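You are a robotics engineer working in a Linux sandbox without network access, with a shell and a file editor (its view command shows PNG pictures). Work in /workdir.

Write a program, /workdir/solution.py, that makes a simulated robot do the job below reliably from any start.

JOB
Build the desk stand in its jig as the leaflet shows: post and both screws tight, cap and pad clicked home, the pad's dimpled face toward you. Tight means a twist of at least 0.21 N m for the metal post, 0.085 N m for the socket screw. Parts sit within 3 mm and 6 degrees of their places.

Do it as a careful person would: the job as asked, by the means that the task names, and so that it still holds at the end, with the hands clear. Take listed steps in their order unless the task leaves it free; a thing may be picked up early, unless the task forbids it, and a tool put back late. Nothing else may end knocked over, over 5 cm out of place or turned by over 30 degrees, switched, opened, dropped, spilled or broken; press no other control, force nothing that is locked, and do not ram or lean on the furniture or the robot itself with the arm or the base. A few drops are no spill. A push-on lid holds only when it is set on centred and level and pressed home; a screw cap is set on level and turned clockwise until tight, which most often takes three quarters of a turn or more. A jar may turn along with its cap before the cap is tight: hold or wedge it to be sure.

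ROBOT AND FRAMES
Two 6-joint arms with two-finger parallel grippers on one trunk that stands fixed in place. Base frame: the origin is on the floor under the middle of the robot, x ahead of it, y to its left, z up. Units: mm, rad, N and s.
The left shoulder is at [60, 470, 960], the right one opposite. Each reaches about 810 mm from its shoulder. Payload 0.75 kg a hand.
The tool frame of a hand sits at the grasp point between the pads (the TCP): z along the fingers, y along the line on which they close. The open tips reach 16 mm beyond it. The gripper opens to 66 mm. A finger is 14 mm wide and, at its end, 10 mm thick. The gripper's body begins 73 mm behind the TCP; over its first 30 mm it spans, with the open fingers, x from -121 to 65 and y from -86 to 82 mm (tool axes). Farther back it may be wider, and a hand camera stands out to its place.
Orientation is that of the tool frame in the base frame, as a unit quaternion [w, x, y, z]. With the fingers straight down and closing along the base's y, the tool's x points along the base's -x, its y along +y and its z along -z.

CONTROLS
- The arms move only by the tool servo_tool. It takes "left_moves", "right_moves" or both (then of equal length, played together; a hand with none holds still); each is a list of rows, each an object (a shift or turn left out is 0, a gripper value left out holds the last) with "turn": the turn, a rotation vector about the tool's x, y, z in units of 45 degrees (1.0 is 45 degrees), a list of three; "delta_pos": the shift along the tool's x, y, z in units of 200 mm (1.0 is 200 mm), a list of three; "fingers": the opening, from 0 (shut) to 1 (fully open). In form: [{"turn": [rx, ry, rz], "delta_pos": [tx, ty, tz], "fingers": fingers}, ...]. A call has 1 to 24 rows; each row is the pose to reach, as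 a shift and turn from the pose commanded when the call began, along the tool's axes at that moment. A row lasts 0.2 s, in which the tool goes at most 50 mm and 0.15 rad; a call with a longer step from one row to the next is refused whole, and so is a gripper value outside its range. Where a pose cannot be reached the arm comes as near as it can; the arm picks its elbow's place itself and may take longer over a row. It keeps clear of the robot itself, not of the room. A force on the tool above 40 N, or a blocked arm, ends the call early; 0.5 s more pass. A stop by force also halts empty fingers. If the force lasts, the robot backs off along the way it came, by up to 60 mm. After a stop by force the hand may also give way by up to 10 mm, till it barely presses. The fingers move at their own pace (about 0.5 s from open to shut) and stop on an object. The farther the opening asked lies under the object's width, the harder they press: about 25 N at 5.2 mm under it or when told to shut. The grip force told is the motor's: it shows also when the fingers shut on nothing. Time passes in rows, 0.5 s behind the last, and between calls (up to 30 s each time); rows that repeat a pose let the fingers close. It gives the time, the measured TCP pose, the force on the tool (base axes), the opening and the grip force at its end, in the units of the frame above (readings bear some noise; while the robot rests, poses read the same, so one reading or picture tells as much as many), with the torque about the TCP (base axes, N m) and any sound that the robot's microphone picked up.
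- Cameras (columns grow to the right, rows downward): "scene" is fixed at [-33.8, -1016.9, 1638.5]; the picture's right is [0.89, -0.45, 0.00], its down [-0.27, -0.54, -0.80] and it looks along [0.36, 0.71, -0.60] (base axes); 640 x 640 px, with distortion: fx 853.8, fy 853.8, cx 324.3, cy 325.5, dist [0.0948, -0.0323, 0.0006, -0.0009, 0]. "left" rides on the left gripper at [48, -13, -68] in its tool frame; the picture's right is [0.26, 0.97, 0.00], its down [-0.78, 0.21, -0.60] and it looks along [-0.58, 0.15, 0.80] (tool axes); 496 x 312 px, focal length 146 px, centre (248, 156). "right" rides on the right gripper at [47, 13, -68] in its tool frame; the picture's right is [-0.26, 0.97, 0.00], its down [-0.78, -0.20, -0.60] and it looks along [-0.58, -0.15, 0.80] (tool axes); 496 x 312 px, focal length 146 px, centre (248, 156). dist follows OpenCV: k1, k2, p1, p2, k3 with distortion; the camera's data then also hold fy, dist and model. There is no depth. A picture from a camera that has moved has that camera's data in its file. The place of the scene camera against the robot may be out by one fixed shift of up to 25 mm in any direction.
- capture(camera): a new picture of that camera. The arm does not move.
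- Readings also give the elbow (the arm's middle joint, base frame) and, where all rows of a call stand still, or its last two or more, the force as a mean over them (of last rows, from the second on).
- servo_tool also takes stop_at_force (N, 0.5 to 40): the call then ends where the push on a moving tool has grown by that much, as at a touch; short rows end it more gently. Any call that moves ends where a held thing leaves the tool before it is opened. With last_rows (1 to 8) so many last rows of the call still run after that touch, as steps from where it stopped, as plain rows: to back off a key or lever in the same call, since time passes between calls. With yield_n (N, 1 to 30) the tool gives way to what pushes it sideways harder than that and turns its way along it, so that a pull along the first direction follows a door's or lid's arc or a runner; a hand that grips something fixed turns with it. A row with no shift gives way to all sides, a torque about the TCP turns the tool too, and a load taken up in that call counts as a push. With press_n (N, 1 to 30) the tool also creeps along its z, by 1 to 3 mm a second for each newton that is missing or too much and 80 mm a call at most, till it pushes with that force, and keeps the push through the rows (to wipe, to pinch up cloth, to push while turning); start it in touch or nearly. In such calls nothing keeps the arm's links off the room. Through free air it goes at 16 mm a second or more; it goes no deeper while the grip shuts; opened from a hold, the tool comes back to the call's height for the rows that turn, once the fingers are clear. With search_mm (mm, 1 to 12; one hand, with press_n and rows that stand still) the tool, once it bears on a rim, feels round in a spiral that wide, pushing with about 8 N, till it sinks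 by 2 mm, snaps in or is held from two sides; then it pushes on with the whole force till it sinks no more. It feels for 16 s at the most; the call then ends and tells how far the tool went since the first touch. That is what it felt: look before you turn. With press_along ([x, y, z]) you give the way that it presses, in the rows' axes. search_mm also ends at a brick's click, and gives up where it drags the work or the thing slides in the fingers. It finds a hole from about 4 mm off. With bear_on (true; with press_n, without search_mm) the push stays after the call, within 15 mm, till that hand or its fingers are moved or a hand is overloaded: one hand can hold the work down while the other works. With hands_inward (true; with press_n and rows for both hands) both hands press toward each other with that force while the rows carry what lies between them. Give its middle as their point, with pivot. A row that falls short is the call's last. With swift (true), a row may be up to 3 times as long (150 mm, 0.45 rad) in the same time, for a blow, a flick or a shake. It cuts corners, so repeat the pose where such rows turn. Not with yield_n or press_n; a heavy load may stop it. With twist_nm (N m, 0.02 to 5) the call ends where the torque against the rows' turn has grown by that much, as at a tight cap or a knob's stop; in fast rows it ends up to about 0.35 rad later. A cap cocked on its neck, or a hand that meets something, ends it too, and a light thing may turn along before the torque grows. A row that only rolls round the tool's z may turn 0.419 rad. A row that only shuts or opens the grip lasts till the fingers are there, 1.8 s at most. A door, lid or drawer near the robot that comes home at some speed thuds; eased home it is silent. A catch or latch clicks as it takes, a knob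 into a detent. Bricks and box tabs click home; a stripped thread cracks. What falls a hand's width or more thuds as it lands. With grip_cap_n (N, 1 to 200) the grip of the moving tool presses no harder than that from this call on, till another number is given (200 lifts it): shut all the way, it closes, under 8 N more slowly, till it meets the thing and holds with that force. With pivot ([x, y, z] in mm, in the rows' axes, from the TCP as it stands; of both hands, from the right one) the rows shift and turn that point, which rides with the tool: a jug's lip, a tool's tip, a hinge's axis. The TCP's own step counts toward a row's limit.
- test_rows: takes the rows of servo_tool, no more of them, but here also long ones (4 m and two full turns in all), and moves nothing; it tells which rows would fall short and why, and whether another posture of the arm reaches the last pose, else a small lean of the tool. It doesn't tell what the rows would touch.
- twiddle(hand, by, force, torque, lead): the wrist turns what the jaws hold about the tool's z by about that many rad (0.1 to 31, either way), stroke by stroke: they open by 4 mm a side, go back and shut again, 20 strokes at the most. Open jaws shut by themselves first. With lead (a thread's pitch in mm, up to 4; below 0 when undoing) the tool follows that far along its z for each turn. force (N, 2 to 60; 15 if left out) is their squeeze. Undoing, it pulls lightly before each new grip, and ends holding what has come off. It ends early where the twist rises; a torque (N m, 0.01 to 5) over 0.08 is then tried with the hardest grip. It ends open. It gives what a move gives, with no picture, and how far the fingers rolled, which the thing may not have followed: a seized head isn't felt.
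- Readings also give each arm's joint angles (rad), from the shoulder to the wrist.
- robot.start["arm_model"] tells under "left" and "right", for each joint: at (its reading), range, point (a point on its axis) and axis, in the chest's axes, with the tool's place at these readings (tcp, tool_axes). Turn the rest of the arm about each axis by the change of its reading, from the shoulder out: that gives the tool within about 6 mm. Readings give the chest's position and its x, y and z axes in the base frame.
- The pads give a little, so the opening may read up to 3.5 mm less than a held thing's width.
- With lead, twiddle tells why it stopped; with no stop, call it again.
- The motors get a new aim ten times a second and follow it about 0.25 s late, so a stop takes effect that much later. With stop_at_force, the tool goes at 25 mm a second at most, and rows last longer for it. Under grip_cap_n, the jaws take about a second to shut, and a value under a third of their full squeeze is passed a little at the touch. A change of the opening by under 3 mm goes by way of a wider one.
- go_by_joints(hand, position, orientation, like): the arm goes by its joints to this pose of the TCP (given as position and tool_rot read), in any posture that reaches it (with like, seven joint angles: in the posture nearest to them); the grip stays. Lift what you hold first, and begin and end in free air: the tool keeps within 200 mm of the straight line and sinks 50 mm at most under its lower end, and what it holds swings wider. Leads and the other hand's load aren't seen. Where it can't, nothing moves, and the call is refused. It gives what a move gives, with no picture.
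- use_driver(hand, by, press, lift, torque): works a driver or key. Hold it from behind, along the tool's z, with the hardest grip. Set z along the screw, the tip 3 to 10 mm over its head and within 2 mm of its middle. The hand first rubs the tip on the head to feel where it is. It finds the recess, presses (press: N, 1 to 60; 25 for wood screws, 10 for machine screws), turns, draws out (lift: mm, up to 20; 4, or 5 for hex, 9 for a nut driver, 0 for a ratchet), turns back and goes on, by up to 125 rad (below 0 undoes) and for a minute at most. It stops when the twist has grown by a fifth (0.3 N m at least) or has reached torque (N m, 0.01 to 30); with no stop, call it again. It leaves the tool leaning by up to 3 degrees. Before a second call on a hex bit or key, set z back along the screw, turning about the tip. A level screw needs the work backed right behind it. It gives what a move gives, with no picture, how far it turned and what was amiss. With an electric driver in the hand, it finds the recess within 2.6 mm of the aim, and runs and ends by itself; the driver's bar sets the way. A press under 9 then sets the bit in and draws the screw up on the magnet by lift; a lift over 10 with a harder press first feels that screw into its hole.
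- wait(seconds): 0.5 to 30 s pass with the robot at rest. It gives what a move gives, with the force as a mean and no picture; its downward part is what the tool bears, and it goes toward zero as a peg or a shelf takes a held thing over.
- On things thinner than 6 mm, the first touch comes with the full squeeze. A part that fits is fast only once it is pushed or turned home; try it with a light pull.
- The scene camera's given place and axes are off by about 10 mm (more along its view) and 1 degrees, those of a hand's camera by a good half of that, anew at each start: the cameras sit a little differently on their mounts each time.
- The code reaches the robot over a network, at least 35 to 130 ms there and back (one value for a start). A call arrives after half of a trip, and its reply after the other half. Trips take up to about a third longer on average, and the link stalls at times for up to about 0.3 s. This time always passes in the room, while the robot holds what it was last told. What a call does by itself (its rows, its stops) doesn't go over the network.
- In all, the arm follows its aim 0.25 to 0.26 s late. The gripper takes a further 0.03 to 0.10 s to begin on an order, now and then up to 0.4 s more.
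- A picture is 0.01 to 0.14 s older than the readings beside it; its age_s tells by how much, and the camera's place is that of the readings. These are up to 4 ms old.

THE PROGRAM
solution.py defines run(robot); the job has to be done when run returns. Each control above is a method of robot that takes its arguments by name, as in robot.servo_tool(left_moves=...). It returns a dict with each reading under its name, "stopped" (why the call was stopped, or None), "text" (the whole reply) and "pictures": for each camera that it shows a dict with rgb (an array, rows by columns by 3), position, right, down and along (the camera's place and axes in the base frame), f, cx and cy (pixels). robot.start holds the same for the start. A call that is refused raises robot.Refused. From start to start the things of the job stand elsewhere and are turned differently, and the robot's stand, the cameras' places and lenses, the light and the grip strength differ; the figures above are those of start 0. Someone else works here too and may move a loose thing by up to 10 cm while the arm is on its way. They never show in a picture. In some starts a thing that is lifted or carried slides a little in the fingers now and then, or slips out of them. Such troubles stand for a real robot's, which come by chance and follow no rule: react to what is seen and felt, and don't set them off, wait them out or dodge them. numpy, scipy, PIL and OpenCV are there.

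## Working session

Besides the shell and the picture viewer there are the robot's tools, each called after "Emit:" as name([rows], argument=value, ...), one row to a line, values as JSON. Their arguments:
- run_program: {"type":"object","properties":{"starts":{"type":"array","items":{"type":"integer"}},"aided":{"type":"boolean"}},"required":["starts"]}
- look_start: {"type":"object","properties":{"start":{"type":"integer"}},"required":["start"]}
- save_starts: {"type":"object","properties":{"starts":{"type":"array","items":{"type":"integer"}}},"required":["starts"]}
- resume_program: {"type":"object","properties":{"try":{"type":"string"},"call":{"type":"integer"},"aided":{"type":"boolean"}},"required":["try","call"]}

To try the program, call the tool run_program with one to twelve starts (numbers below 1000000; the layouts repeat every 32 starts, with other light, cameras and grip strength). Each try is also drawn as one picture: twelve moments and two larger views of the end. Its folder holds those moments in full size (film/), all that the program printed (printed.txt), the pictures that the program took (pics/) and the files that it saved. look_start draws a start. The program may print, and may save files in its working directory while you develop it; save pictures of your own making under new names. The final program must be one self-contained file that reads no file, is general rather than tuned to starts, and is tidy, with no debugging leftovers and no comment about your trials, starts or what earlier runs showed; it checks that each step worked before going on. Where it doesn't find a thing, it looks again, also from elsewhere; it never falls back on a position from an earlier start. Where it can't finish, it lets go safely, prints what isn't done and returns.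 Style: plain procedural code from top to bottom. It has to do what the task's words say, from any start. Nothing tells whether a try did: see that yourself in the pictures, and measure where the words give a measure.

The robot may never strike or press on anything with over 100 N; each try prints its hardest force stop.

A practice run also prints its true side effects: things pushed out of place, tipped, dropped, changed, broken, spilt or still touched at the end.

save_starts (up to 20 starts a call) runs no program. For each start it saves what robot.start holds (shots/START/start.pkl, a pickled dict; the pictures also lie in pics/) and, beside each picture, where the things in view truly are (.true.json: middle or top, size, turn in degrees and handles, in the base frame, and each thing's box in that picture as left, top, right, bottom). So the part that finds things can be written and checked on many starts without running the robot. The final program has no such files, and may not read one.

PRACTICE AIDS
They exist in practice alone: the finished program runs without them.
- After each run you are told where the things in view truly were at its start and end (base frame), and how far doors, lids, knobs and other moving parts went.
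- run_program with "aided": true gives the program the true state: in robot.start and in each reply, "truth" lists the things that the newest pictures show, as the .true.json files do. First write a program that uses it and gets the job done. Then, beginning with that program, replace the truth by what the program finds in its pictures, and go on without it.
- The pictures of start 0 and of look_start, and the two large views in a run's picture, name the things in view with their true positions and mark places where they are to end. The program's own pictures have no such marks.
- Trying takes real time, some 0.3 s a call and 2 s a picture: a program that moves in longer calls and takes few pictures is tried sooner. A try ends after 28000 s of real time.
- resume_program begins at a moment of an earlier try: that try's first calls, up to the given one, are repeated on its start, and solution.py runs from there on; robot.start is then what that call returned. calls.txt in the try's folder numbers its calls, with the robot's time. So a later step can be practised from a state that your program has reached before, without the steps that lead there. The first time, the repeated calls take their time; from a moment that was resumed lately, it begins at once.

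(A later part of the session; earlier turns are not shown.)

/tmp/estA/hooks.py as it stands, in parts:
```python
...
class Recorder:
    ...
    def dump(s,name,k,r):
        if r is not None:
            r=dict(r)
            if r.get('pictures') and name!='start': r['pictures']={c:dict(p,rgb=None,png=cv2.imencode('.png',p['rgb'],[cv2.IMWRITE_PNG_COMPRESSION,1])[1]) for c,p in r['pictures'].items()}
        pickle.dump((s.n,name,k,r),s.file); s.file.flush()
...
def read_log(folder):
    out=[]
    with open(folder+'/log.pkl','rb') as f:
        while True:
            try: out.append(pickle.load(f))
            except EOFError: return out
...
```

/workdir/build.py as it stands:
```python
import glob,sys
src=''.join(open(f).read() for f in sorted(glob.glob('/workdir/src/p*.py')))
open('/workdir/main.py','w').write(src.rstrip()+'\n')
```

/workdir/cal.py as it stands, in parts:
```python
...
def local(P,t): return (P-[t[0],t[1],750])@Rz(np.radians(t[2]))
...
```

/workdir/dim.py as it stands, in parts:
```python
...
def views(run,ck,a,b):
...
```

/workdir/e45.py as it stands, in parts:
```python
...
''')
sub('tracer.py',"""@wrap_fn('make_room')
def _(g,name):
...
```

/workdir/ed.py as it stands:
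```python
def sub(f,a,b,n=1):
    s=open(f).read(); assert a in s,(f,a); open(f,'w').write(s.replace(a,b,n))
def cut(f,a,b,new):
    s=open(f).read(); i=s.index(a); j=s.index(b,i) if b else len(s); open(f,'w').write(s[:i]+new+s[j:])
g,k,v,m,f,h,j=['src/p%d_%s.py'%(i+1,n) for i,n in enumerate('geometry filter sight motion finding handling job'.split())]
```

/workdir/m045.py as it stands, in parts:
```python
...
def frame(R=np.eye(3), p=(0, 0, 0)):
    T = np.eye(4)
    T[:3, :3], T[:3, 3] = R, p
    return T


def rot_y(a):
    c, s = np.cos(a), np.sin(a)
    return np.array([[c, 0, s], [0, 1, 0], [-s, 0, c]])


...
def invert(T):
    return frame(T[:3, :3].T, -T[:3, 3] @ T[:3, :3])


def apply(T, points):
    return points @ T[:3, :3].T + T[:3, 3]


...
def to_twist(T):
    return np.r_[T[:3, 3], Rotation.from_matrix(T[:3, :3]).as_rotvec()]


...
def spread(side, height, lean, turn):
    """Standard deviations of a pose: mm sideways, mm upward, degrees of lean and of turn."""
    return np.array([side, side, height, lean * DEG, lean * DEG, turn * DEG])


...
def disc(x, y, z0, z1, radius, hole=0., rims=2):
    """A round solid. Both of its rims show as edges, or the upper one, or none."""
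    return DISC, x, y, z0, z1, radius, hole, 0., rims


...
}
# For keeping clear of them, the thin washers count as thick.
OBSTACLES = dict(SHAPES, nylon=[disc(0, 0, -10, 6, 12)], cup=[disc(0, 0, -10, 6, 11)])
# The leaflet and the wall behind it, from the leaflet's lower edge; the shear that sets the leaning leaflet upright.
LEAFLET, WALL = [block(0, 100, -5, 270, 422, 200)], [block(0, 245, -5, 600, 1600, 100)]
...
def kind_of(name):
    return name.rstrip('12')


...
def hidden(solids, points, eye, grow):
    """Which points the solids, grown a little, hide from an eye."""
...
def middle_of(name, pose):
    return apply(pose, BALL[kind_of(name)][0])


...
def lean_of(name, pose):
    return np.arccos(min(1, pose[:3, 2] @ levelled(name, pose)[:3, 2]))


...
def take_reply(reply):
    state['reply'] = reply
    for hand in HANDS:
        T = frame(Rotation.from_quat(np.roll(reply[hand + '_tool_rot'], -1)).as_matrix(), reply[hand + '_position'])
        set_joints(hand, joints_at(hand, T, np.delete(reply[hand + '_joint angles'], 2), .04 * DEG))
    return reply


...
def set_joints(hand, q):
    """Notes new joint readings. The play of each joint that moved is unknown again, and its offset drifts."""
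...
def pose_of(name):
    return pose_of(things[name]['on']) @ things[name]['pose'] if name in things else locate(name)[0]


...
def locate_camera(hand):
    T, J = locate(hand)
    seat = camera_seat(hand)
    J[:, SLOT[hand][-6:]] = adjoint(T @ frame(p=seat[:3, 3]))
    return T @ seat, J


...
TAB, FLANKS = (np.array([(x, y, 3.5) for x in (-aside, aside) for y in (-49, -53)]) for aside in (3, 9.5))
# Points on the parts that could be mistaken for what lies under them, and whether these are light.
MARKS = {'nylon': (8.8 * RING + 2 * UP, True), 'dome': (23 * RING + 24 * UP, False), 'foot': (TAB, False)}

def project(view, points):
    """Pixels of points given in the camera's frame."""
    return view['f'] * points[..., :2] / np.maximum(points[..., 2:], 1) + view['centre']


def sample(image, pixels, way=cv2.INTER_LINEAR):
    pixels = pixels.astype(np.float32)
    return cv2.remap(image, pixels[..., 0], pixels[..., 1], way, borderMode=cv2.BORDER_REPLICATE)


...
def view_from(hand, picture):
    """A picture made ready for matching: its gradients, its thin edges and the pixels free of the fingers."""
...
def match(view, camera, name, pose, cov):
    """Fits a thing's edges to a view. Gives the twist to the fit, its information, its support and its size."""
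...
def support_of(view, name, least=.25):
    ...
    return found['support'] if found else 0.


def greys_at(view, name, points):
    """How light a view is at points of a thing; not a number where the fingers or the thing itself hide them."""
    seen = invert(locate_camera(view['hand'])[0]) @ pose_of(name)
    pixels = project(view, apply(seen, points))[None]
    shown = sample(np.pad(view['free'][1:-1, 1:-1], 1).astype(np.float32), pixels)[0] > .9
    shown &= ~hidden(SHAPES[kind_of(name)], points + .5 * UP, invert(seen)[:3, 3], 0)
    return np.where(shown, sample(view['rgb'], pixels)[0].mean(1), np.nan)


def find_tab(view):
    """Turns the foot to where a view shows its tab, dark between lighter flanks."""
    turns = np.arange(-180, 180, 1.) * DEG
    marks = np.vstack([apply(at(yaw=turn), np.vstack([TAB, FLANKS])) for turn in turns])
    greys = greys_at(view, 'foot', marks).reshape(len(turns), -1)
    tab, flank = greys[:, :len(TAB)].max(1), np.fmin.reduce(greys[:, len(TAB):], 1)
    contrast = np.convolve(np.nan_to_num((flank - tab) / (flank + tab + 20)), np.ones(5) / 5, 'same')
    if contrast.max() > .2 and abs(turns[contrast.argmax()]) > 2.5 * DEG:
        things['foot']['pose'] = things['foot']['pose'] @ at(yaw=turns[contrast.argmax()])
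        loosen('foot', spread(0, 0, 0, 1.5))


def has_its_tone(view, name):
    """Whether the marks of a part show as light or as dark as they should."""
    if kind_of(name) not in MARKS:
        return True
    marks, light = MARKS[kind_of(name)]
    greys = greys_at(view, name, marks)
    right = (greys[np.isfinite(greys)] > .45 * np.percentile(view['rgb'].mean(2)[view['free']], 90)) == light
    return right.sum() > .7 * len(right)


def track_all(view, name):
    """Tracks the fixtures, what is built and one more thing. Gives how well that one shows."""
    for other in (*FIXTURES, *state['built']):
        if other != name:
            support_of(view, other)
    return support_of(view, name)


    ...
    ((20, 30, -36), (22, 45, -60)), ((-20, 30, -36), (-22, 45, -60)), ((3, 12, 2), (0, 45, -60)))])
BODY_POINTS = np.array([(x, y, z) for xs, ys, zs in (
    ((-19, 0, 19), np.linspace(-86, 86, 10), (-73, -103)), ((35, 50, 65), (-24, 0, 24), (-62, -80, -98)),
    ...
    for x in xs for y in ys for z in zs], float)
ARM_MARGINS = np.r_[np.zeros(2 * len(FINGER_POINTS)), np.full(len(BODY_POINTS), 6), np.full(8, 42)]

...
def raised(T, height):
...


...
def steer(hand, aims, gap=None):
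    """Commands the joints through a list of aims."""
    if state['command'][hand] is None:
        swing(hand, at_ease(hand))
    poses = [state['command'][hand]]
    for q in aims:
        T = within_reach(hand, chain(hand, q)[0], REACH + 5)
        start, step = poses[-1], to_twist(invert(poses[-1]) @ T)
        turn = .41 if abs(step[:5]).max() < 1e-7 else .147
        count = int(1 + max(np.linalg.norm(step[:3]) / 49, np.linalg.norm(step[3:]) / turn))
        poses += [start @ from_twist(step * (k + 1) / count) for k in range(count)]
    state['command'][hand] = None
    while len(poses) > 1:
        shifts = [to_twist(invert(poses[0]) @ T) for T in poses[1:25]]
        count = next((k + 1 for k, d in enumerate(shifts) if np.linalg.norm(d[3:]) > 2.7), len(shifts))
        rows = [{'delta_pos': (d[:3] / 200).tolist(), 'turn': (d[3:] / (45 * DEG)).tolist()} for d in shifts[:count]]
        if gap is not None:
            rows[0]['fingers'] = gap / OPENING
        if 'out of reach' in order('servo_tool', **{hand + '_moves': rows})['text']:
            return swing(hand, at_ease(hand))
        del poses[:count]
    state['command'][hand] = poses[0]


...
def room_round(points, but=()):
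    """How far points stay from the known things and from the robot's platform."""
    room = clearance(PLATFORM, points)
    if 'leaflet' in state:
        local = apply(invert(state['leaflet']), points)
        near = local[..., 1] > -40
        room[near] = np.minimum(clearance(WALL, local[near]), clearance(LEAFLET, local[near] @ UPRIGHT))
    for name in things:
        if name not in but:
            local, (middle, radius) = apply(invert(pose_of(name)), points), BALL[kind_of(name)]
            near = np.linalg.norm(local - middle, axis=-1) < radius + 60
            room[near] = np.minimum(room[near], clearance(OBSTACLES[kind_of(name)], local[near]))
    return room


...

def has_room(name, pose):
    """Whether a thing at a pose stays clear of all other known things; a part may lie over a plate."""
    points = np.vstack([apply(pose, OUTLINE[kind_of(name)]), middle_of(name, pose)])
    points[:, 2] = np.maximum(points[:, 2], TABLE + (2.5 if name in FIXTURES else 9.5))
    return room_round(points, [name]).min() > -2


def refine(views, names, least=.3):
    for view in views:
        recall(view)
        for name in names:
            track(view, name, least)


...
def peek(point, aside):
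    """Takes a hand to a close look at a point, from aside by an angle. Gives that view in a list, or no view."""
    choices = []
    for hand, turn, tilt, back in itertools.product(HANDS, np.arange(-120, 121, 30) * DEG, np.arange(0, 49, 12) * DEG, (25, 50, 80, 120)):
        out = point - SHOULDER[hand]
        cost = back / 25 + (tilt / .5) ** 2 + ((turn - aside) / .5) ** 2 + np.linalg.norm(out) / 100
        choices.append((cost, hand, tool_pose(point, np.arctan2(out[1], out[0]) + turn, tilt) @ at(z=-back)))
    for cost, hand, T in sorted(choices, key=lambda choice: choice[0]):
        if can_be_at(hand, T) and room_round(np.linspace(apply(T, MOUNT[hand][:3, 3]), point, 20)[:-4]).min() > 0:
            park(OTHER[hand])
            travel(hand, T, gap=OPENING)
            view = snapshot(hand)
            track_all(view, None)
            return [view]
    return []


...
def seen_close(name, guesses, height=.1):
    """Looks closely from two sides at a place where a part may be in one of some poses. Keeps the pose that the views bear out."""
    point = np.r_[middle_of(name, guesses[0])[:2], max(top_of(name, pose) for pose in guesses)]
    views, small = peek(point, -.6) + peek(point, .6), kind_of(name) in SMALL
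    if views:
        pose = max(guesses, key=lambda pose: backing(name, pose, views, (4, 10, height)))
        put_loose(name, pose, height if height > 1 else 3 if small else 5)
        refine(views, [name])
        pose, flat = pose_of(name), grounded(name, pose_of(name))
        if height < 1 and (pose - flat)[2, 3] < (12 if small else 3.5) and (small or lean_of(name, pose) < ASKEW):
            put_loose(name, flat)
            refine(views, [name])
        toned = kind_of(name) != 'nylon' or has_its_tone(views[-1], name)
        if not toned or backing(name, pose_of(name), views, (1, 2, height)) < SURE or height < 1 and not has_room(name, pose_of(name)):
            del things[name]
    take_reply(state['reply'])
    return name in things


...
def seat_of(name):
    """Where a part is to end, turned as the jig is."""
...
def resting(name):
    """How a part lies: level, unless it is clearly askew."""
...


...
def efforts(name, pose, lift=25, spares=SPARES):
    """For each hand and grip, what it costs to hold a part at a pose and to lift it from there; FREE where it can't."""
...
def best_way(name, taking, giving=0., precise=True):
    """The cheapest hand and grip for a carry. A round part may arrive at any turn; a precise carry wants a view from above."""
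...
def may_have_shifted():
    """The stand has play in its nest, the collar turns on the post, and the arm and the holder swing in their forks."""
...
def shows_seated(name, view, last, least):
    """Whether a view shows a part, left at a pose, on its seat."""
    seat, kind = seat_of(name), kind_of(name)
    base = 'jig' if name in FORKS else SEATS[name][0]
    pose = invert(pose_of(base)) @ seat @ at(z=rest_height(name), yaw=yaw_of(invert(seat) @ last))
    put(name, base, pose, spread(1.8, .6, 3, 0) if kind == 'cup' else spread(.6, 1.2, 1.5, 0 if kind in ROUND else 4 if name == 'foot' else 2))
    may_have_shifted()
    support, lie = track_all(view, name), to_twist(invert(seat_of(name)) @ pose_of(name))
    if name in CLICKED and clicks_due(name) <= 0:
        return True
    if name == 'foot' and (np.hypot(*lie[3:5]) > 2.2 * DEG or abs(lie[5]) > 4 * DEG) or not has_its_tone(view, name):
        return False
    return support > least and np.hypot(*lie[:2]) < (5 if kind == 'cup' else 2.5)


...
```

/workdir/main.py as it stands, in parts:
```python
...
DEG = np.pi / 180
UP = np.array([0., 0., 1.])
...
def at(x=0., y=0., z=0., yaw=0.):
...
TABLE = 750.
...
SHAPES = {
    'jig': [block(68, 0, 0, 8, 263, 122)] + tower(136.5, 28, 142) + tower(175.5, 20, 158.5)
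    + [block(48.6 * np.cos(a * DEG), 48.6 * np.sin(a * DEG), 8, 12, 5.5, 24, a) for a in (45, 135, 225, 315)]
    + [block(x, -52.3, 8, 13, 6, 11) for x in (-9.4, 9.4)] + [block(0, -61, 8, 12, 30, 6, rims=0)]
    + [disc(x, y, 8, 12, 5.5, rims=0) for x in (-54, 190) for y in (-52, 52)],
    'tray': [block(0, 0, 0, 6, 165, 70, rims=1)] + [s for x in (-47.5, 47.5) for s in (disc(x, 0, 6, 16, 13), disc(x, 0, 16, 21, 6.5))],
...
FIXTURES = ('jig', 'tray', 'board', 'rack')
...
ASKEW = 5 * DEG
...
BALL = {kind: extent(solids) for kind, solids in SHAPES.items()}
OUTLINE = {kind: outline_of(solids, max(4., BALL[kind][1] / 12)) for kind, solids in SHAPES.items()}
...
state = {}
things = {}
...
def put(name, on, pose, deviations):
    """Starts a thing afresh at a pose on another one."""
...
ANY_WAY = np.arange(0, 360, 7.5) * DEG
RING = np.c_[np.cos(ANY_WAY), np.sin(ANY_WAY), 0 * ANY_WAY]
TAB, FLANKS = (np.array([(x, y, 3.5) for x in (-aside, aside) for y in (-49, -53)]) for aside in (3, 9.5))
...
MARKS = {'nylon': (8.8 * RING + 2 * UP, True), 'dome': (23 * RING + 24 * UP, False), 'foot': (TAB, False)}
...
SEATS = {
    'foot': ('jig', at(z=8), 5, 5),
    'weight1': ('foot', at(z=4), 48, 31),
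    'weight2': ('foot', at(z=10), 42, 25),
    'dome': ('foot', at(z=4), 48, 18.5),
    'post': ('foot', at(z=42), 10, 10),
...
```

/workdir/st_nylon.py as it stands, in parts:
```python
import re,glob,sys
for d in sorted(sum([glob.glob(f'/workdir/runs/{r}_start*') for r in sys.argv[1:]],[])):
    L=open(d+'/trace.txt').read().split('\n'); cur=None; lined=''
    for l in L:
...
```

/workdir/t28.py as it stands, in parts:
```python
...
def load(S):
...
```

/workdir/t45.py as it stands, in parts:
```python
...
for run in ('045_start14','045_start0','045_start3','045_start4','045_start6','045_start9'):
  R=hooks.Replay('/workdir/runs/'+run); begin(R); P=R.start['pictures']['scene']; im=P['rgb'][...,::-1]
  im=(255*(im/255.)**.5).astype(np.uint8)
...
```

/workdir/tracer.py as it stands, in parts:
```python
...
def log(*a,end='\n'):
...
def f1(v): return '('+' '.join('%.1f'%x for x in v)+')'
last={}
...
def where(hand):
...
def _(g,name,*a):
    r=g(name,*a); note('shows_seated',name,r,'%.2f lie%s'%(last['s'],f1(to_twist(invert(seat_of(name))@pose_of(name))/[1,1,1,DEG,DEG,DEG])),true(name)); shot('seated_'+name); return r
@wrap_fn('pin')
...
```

```bash
cd /workdir && cat > t46.py <<'EOF'
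from rep import *
import re,glob,cv2
runs=sorted(sum([glob.glob(f'/workdir/runs/{r}_start*') for r in sys.argv[1:]],[]))
data=[]
for d in runs:
    txt=open(d+'/trace.txt').read(); log=None
    for name in ('nylon1','nylon2'):
        ck=f'{d}/ck_{name}_hover.pkl'
        if not os.path.exists(ck): continue
        s,t,k=pickle.load(open(ck,'rb'))
        calls=[(int(a),b,int(c)) for a,b,c in re.findall(r'\[(\d+)\] shows_seated %s (\w)\w+ .*tilt (\d+)'%name,txt) if int(a)>k]
        if log is None: log={l[0]:l for l in hooks.read_log(d)}
        seen=None
        for n,ok,tilt in calls[:5]:
            prev=max(i for i in log if i<n and log[i][1] in('servo_tool','wait') )
            if prev==seen: continue
            seen=prev; s,t,k=pickle.load(open(ck,'rb'))
            data.append((d.split('/')[-1][1:].replace('_start',':'),name,n,ok,tilt,s,t,log[prev][3],log[n][2]['camera'],log[n][3]['pictures']))
pickle.dump(data,open('/tmp/nylon_%s.pkl'%sys.argv[1],'wb')); print(len(data))
EOF
(python t46.py 043 044 & python t46.py 045; wait)
cat > t47.py <<'EOF'
from rep import *
import cv2,copy
data=sum([pickle.load(open(f'/tmp/nylon_{r}.pkl','rb')) for r in sys.argv[1:]],[])
for tag,name,n,ok,tilt,s,t,reply,hand,pics in data:
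    state.clear(); things.clear(); state.update(s); things.update(t); take_reply(reply)
    p=pics[hand]; p=dict(p,rgb=cv2.imdecode(p['png'],1)); view=view_from(hand,p); set_joints(hand,view['joints'])
    del things[name]; may_have_shifted(); M.track_all.__closure__ and None
    for other in (*FIXTURES,*state['built']): support_of(view,other)
    seat=seat_of(name); cam=locate_camera(hand)[0]; d=cam[:3,3]-seat[:3,3]
    def sup(P,dev):
        f=match(view,cam,name,P,np.diag(dev**2)); return f['support'] if f else 0
    s0=sup(seat,spread(.6,.6,1,0))
    hang=[sup(raised(seat,z)@at(yaw=y)@frame(rot_y(a*DEG))@at(x,0,-1),spread(1,1,5,0)) for a,x,z in((0,0,19.5),(38,1.2,17),(60,1.5,15)) for y in (ANY_WAY[::6] if a else [0])]
    put(name,None,seat,np.zeros(6))
    g=greys_at(view,name,MARKS['nylon'][0]); 
    eye=apply(invert(seat),cam[:3,3]); vis=np.isfinite(g)&~hidden([disc(0,0,0,19,5.1)],MARKS['nylon'][0],eye,.8)
    bar=greys_at(view,name,np.array([(x,y,0.) for x in(-16,-20,-24) for y in(-4,0,4)]))
    P90=np.percentile(view['rgb'].mean(2)[view['free']],90)
    print(tag,name[-1],ok,'t%d'%tilt,'ang %.0f'%(np.arctan2(np.hypot(*d[:2]),d[2])/DEG),'s %.2f h %.2f'%(s0,max(hang)),'ring',(np.percentile(g[vis],[10,50,90])).round().astype(int).tolist() if vis.any() else '-','bar %.0f'%np.nanmedian(bar),'P90 %.0f'%P90,'<<<' if 12<tilt<160 else '',flush=True)
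EOF
(python t47.py 043 > /tmp/a.txt 2>&1 & python t47.py 045 > /tmp/b.txt 2>&1; wait); cat /tmp/a.txt /tmp/b.txt | grep -v Warn
```

```text
21
37
43:12 1 T t1 ang 28 s 0.57 h 0.60 ring [173, 213, 225] bar 44 P90 235 
43:12 2 T t1 ang 27 s 0.65 h 0.57 ring [205, 220, 232] bar 120 P90 235 
43:13 1 T t1 ang 11 s 0.58 h 0.49 ring [164, 191, 215] bar 120 P90 204 
43:13 2 T t1 ang 8 s 0.74 h 0.57 ring [193, 224, 231] bar 108 P90 203 
43:15 1 T t3 ang 42 s 0.47 h 0.40 ring [134, 162, 173] bar 64 P90 173 
43:18 1 T t1 ang 43 s 0.50 h 0.30 ring [188, 218, 235] bar 55 P90 245 
43:18 2 T t1 ang 36 s 0.59 h 0.30 ring [247, 254, 255] bar 153 P90 254 
43:42 1 T t1 ang 40 s 0.48 h 0.28 ring [155, 182, 198] bar 40 P90 224 
43:42 2 T t1 ang 1 s 0.67 h 0.64 ring [188, 202, 229] bar 132 P90 201 
43:54 1 T t1 ang 39 s 0.54 h 0.34 ring [152, 186, 201] bar 39 P90 241 
43:54 2 T t1 ang 42 s 0.55 h 0.42 ring [156, 163, 172] bar 87 P90 161 
43:60 1 T t1 ang 4 s 0.59 h 0.50 ring [165, 192, 201] bar 45 P90 189 
43:60 2 T t1 ang 28 s 0.66 h 0.53 ring [188, 203, 219] bar 110 P90 209 
43:62 1 T t1 ang 43 s 0.54 h 0.40 ring [145, 172, 184] bar 35 P90 210 
43:62 2 T t1 ang 49 s 0.61 h 0.50 ring [197, 219, 228] bar 122 P90 216 
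43:63 1 T t1 ang 30 s 0.55 h 0.47 ring [234, 246, 255] bar 58 P90 255 
44:15 1 F t36 ang 26 s 0.07 h 0.40 ring [31, 32, 202] bar 37 P90 193 <<<
44:15 1 F t36 ang 25 s 0.05 h 0.42 ring [34, 109, 226] bar 192 P90 211 <<<
44:15 1 F t36 ang 26 s 0.07 h 0.26 ring [29, 34, 62] bar 31 P90 208 <<<
44:15 1 F t36 ang 25 s 0.08 h 0.38 ring [28, 37, 62] bar 29 P90 204 <<<
44:21 1 T t1 ang 28 s 0.65 h 0.53 ring [153, 166, 181] bar 38 P90 180 
44:21 2 T t1 ang 41 s 0.63 h 0.40 ring [161, 172, 182] bar 93 P90 197 
44:25 1 T t1 ang 5 s 0.52 h 0.42 ring [192, 224, 229] bar 117 P90 211 
44:25 2 T t1 ang 7 s 0.71 h 0.59 ring [212, 234, 242] bar 124 P90 186 
44:29 1 T t1 ang 31 s 0.60 h 0.49 ring [199, 204, 222] bar 41 P90 231 
44:29 2 T t27 ang 6 s 0.45 h 0.53 ring [236, 254, 255] bar 136 P90 253 <<<
44:42 1 T t1 ang 42 s 0.51 h 0.26 ring [149, 170, 189] bar 35 P90 211 
44:42 2 T t173 ang 6 s 0.38 h 0.40 ring [106, 119, 224] bar 139 P90 243 
44:5 1 T t1 ang 40 s 0.54 h 0.37 ring [193, 234, 251] bar 58 P90 250 
44:5 2 T t1 ang 1 s 0.60 h 0.57 ring [191, 226, 244] bar 117 P90 223 
44:62 1 T t1 ang 42 s 0.53 h 0.39 ring [145, 167, 175] bar 34 P90 198 
44:62 2 F t45 ang 46 s 0.26 h 0.61 ring [45, 72, 203] bar 113 P90 215 <<<
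44:62 2 T t1 ang 47 s 0.55 h 0.34 ring [184, 203, 221] bar 117 P90 211 
44:63 1 T t1 ang 30 s 0.55 h 0.51 ring [218, 239, 255] bar 42 P90 255 
44:63 2 T t4 ang 44 s 0.60 h 0.43 ring [238, 255, 255] bar 153 P90 255 
44:8 1 T t1 ang 31 s 0.58 h 0.46 ring [159, 172, 186] bar 31 P90 198 
44:8 2 T t1 ang 44 s 0.60 h 0.37 ring [143, 152, 170] bar 83 P90 186 
45:0 1 T t1 ang 43 s 0.53 h 0.31 ring [164, 184, 202] bar 39 P90 229 
45:0 2 T t1 ang 21 s 0.65 h 0.60 ring [228, 239, 254] bar 138 P90 249 
45:11 1 T t1 ang 40 s 0.48 h 0.42 ring [134, 154, 170] bar 33 P90 193 
45:11 2 T t1 ang 37 s 0.57 h 0.36 ring [169, 198, 210] bar 106 P90 195 
45:14 1 T t1 ang 44 s 0.50 h 0.38 ring [125, 156, 171] bar 36 P90 192 
45:3 1 F t43 ang 20 s 0.34 h 0.51 ring [36, 63, 233] bar 136 P90 242 <<<
45:3 1 F t36 ang 21 s 0.33 h 0.52 ring [29, 61, 237] bar 68 P90 243 <<<
45:3 1 F t36 ang 22 s 0.34 h 0.59 ring [22, 58, 215] bar 33 P90 243 <<<
45:3 1 F t36 ang 22 s 0.34 h 0.56 ring [19, 52, 200] bar 29 P90 231 <<<
45:30 1 T t1 ang 42 s 0.52 h 0.47 ring [125, 146, 158] bar 28 P90 194 
45:30 2 F t43 ang 40 s 0.28 h 0.66 ring [38, 59, 189] bar 99 P90 172 <<<
45:30 2 T t1 ang 40 s 0.56 h 0.37 ring [162, 172, 187] bar 94 P90 178 
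45:4 1 T t1 ang 38 s 0.48 h 0.39 ring [164, 184, 194] bar 40 P90 217 
45:4 2 T t1 ang 21 s 0.64 h 0.53 ring [170, 199, 237] bar 135 P90 205 
45:6 1 T t1 ang 44 s 0.59 h 0.37 ring [154, 187, 198] bar 36 P90 224 
45:6 2 T t1 ang 40 s 0.52 h 0.50 ring [182, 198, 204] bar 109 P90 202 
45:7 1 T t1 ang 44 s 0.50 h 0.40 ring [138, 160, 173] bar 30 P90 188 
45:7 2 T t60 ang 43 s 0.25 h 0.64 ring [47, 78, 182] bar 113 P90 200 <<<
45:7 2 T t60 ang 24 s 0.29 h 0.64 ring [77, 174, 188] bar 185 P90 221 <<<
45:9 1 T t1 ang 43 s 0.59 h 0.39 ring [159, 205, 228] bar 49 P90 234 
45:9 2 T t4 ang 22 s 0.67 h 0.63 ring [188, 204, 210] bar 106 P90 161 
```

```bash
cd /workdir && cp -r src src_045 && cat > e46.py <<'EOF'
from ed import *
# 1
cut(f,"def has_room","def refine",'''def has_room(name, pose):
    """Whether a thing at a pose stays clear of all other known things; a part may lie over a plate, or round a peg of its board."""
    points = np.vstack([apply(pose, OUTLINE[kind_of(name)]), middle_of(name, pose)])
    points[:, 2] = np.maximum(points[:, 2], TABLE + (2.5 if name in FIXTURES else 9.5))
    return room_round(points[:-1], [name]).min() > -2 and room_round(points[-1:], [name, 'tray', 'board'])[0] > -2


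''')
sub(f,"        if height < 1 and (pose - flat)[2, 3] < (12 if small else 3.5) and (small or lean_of(name, pose) < ASKEW):\n",
"""        low = (pose - flat)[2, 3] < 12 if small else (pose - flat)[2, 3] < 3.5 and lean_of(name, pose) < ASKEW
        if height < 1 and low and has_room(name, flat):
""")
# 2
cut(m,"BODY_POINTS =","ARM_MARGINS",'''# The gripper's rail, its bracket, the hand camera, the mount opposite to it, and the wrist.
BODY_POINTS = np.array([(x, y, z) for xs, ys, zs in (
    ((-34, 0, 34), np.linspace(-86, 86, 9), (-70, -105)), ((-34, 0, 34), (-56, 56), (-124,)), ((50, 65), (-32, 0, 32), (-62, -80, -98)),
    (np.linspace(-121, -50, 5), (-26, 0, 26), (-82, -130)), ((-38, 0, 38), (-30, 0, 30), range(-235, -110, 22)))
    for x in xs for y in ys for z in zs], float)
''')
sub(g,"""# For keeping clear of them, the thin washers count as thick.
OBSTACLES = dict(SHAPES, nylon=[disc(0, 0, -10, 6, 12)], cup=[disc(0, 0, -10, 6, 11)])
""","""# For keeping clear of them, the thin washers count as thick, and what overhangs reaches down to the table.
OBSTACLES = dict(SHAPES, nylon=[disc(0, 0, -10, 6, 12)], cup=[disc(0, 0, -10, 6, 11)],
                 **{kind: [solid[:3] + (-160,) + solid[4:] for solid in SHAPES[kind]] for kind in ('collar', 'arm', 'holder')})
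""")
sub(m,"""            local, (middle, radius) = apply(invert(pose_of(name)), points), BALL[kind_of(name)]
            near = np.linalg.norm(local - middle, axis=-1) < radius + 60
""","""            local, (middle, radius) = apply(invert(pose_of(name)), points), BALL[kind_of(name)]
            near = (np.hypot(local[..., 0] - middle[0], local[..., 1] - middle[1]) < radius + 60) & (local[..., 2] < middle[2] + radius + 60)
""")
# 3
sub(v,"""# Points on the parts that could be mistaken for what lies under them, and whether these are light.
MARKS = {'nylon': (8.8 * RING + 2 * UP, True), 'dome': (23 * RING + 24 * UP, False), 'foot': (TAB, False)}""",
"""# Points on the parts that could be mistaken for what lies under them: whether they are light, and what share of them must show so.
MARKS = {'nylon': (8.8 * RING + 2 * UP, True, .87), 'dome': (23 * RING + 24 * UP, False, .7), 'foot': (TAB, False, .7)}""")
cut(v,"def greys_at","def find_tab",'''def greys_at(view, name, points):
    """How light a view is at points of a thing; not a number where the fingers, the thing or its base hide them."""
    camera, points = locate_camera(view['hand'])[0], apply(pose_of(name), points)
    pixels = project(view, apply(invert(camera), points))[None]
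    shown = sample(np.pad(view['free'][1:-1, 1:-1], 1).astype(np.float32), pixels)[0] > .9
    for other, grow in ((name, 0), (things[name]['on'], .8)):
        if other in things:
            into = invert(pose_of(other))
            shown &= ~hidden(SHAPES[kind_of(other)], apply(into, points + .5 * UP), apply(into, camera[:3, 3]), grow)
    return np.where(shown, sample(view['rgb'], pixels)[0].mean(1), np.nan)


''')
cut(v,"def has_its_tone","def track_all",'''def has_its_tone(view, name, lenience=0.):
    """Whether the marks of a part show as light or as dark as they should."""
    if kind_of(name) not in MARKS:
        return True
    marks, light, share = MARKS[kind_of(name)]
    greys = greys_at(view, name, marks) / np.percentile(view['rgb'].mean(2)[view['free']], 90)
    return (greys > .53 if light else greys < .45).sum() > (share - lenience) * np.isfinite(greys).sum()


''')
sub(f,"has_its_tone(views[-1], name)","has_its_tone(views[-1], name, .27)")
sub(h,"""    support, lie = track_all(view, name), to_twist(invert(seat_of(name)) @ pose_of(name))
""","""    track_all(view, None)
    toned, support = has_its_tone(view, name), support_of(view, name)
    lie = to_twist(invert(seat_of(name)) @ pose_of(name))
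""")
sub(h," or not has_its_tone(view, name):\n"," or not toned:\n")
sub('tracer.py',"%(last['s'],f1(to_twist","%(last['sup'].get(name,0),f1(to_twist")
EOF
python e46.py && python build.py && cat > t48.py <<'EOF'
from t28 import *
for S in map(int,sys.argv[1:]):
    load(S); o=[]
    for name in SEATS:
        if name in ('nylon1','cup1','nylon2','cup2','screw2','holder','arm') and name in things:
            e=efforts(name,resting(name)); w=best_way(name,e,0,False)
            if w['cost']>6: o.append('%s:%s%.0f/%.0f'%(name[0]+name[-1],w['hand'][0],min(w['cost'],99),np.arccos(-w['grip'][2,2])/DEG))
        put(name,SEATS[name][0],invert(pose_of(SEATS[name][0]))@seat_of(name),spread(.1,.1,.1,.1)); state['built'].append(name)
    print(S,' '.join(o),flush=True)
EOF
time (python t48.py $(seq 0 2 31) > /tmp/a.txt 2>&1 & python t48.py $(seq 1 2 31) > /tmp/b.txt 2>&1; wait) ; sort -n /tmp/a.txt /tmp/b.txt
```

```text
0 
1 
2 s2:r56/48
3 am:l7/18
4 
5 am:r7/12
6 
7 
8 am:r6/24 s2:l29/42
9 am:r6/42
10 s2:r11/55
11 
12 hr:r37/6
13 hr:r26/0
14 
15 hr:r7/36
16 
17 s2:r7/24
18 hr:r50/6
19 
20 
21 s2:l99/0
22 
23 
24 
25 s2:r16/48
26 
27 
28 
29 
30 hr:r55/48
31 s2:l99/0
real	1m18.967s
user	2m33.843s
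sys	0m0.208s
```

```bash
cd /workdir; ls; wc -l src/*.py main.py; cat solution.py
```

```text
__pycache__
ba.py
ba2.py
build.py
c1.pkl
c1.py
c2.py
c3.pkl
c3.py
c3w.pkl
c4.py
cal.py
calls.py
cmdtrack.py
dbg.py
dev.py
dim.py
e1.py
e2.py
e3.py
e4.py
e45.py
e46.py
ed.py
ex.py
f1.py
f2.pkl
f2.py
f3.py
hooks.py
hv.py
inhand.py
kin.py
lg.py
m039.py
m040.py
m042.py
m043.py
m044.py
m045.py
main.py
mp.py
mv.py
o1.txt
o2.txt
ortho.py
part.sh
pics
pk.py
pl.sh
play.py
plshow.py
r1.py
rec.py
rel.py
rel2.py
rep.py
rp.py
runs
shots
show.py
smoke.py
sol_full.py
sol_short.py
sol_smoke.py
solution.py
src
src_039
src_043
src_044
src_045
src_ctx4
src_ctx5
src_ctx6
st_nylon.py
start0
summ.py
sv.py
t1.py
t10.py
t11.py
t12.py
t13.py
t14.py
t15.py
t16.py
t17.py
t18.py
t19.py
t2.py
t20.py
t21.py
t22.py
t23.py
t24.py
t25.py
t26.py
t27.py
t28.py
t29.py
t3.py
t30.py
t31.py
t32.py
t33.py
t34.py
t35.py
t36.py
t37.py
t38.py
t39.py
t4.py
t40.py
t41.py
t42.py
t43.py
t44.py
t45.py
t46.py
t47.py
t48.py
t5.py
t6.py
t7.py
t8.py
t9.py
tracer.py
tt.sh
tv.py
v
vis.py
   321 src/p1_geometry.py
   173 src/p2_filter.py
   307 src/p3_sight.py
   263 src/p4_motion.py
   350 src/p5_finding.py
   747 src/p6_handling.py
   147 src/p7_job.py
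  2308 main.py
  4616 total
import sys,os; os.environ['OPENBLAS_NUM_THREADS']='1'; sys.path.insert(0,'/workdir')
import main as M, hooks
import tracer as tr
def run(robot):
    tr.guard(M.run,hooks.Recorder(robot))
```

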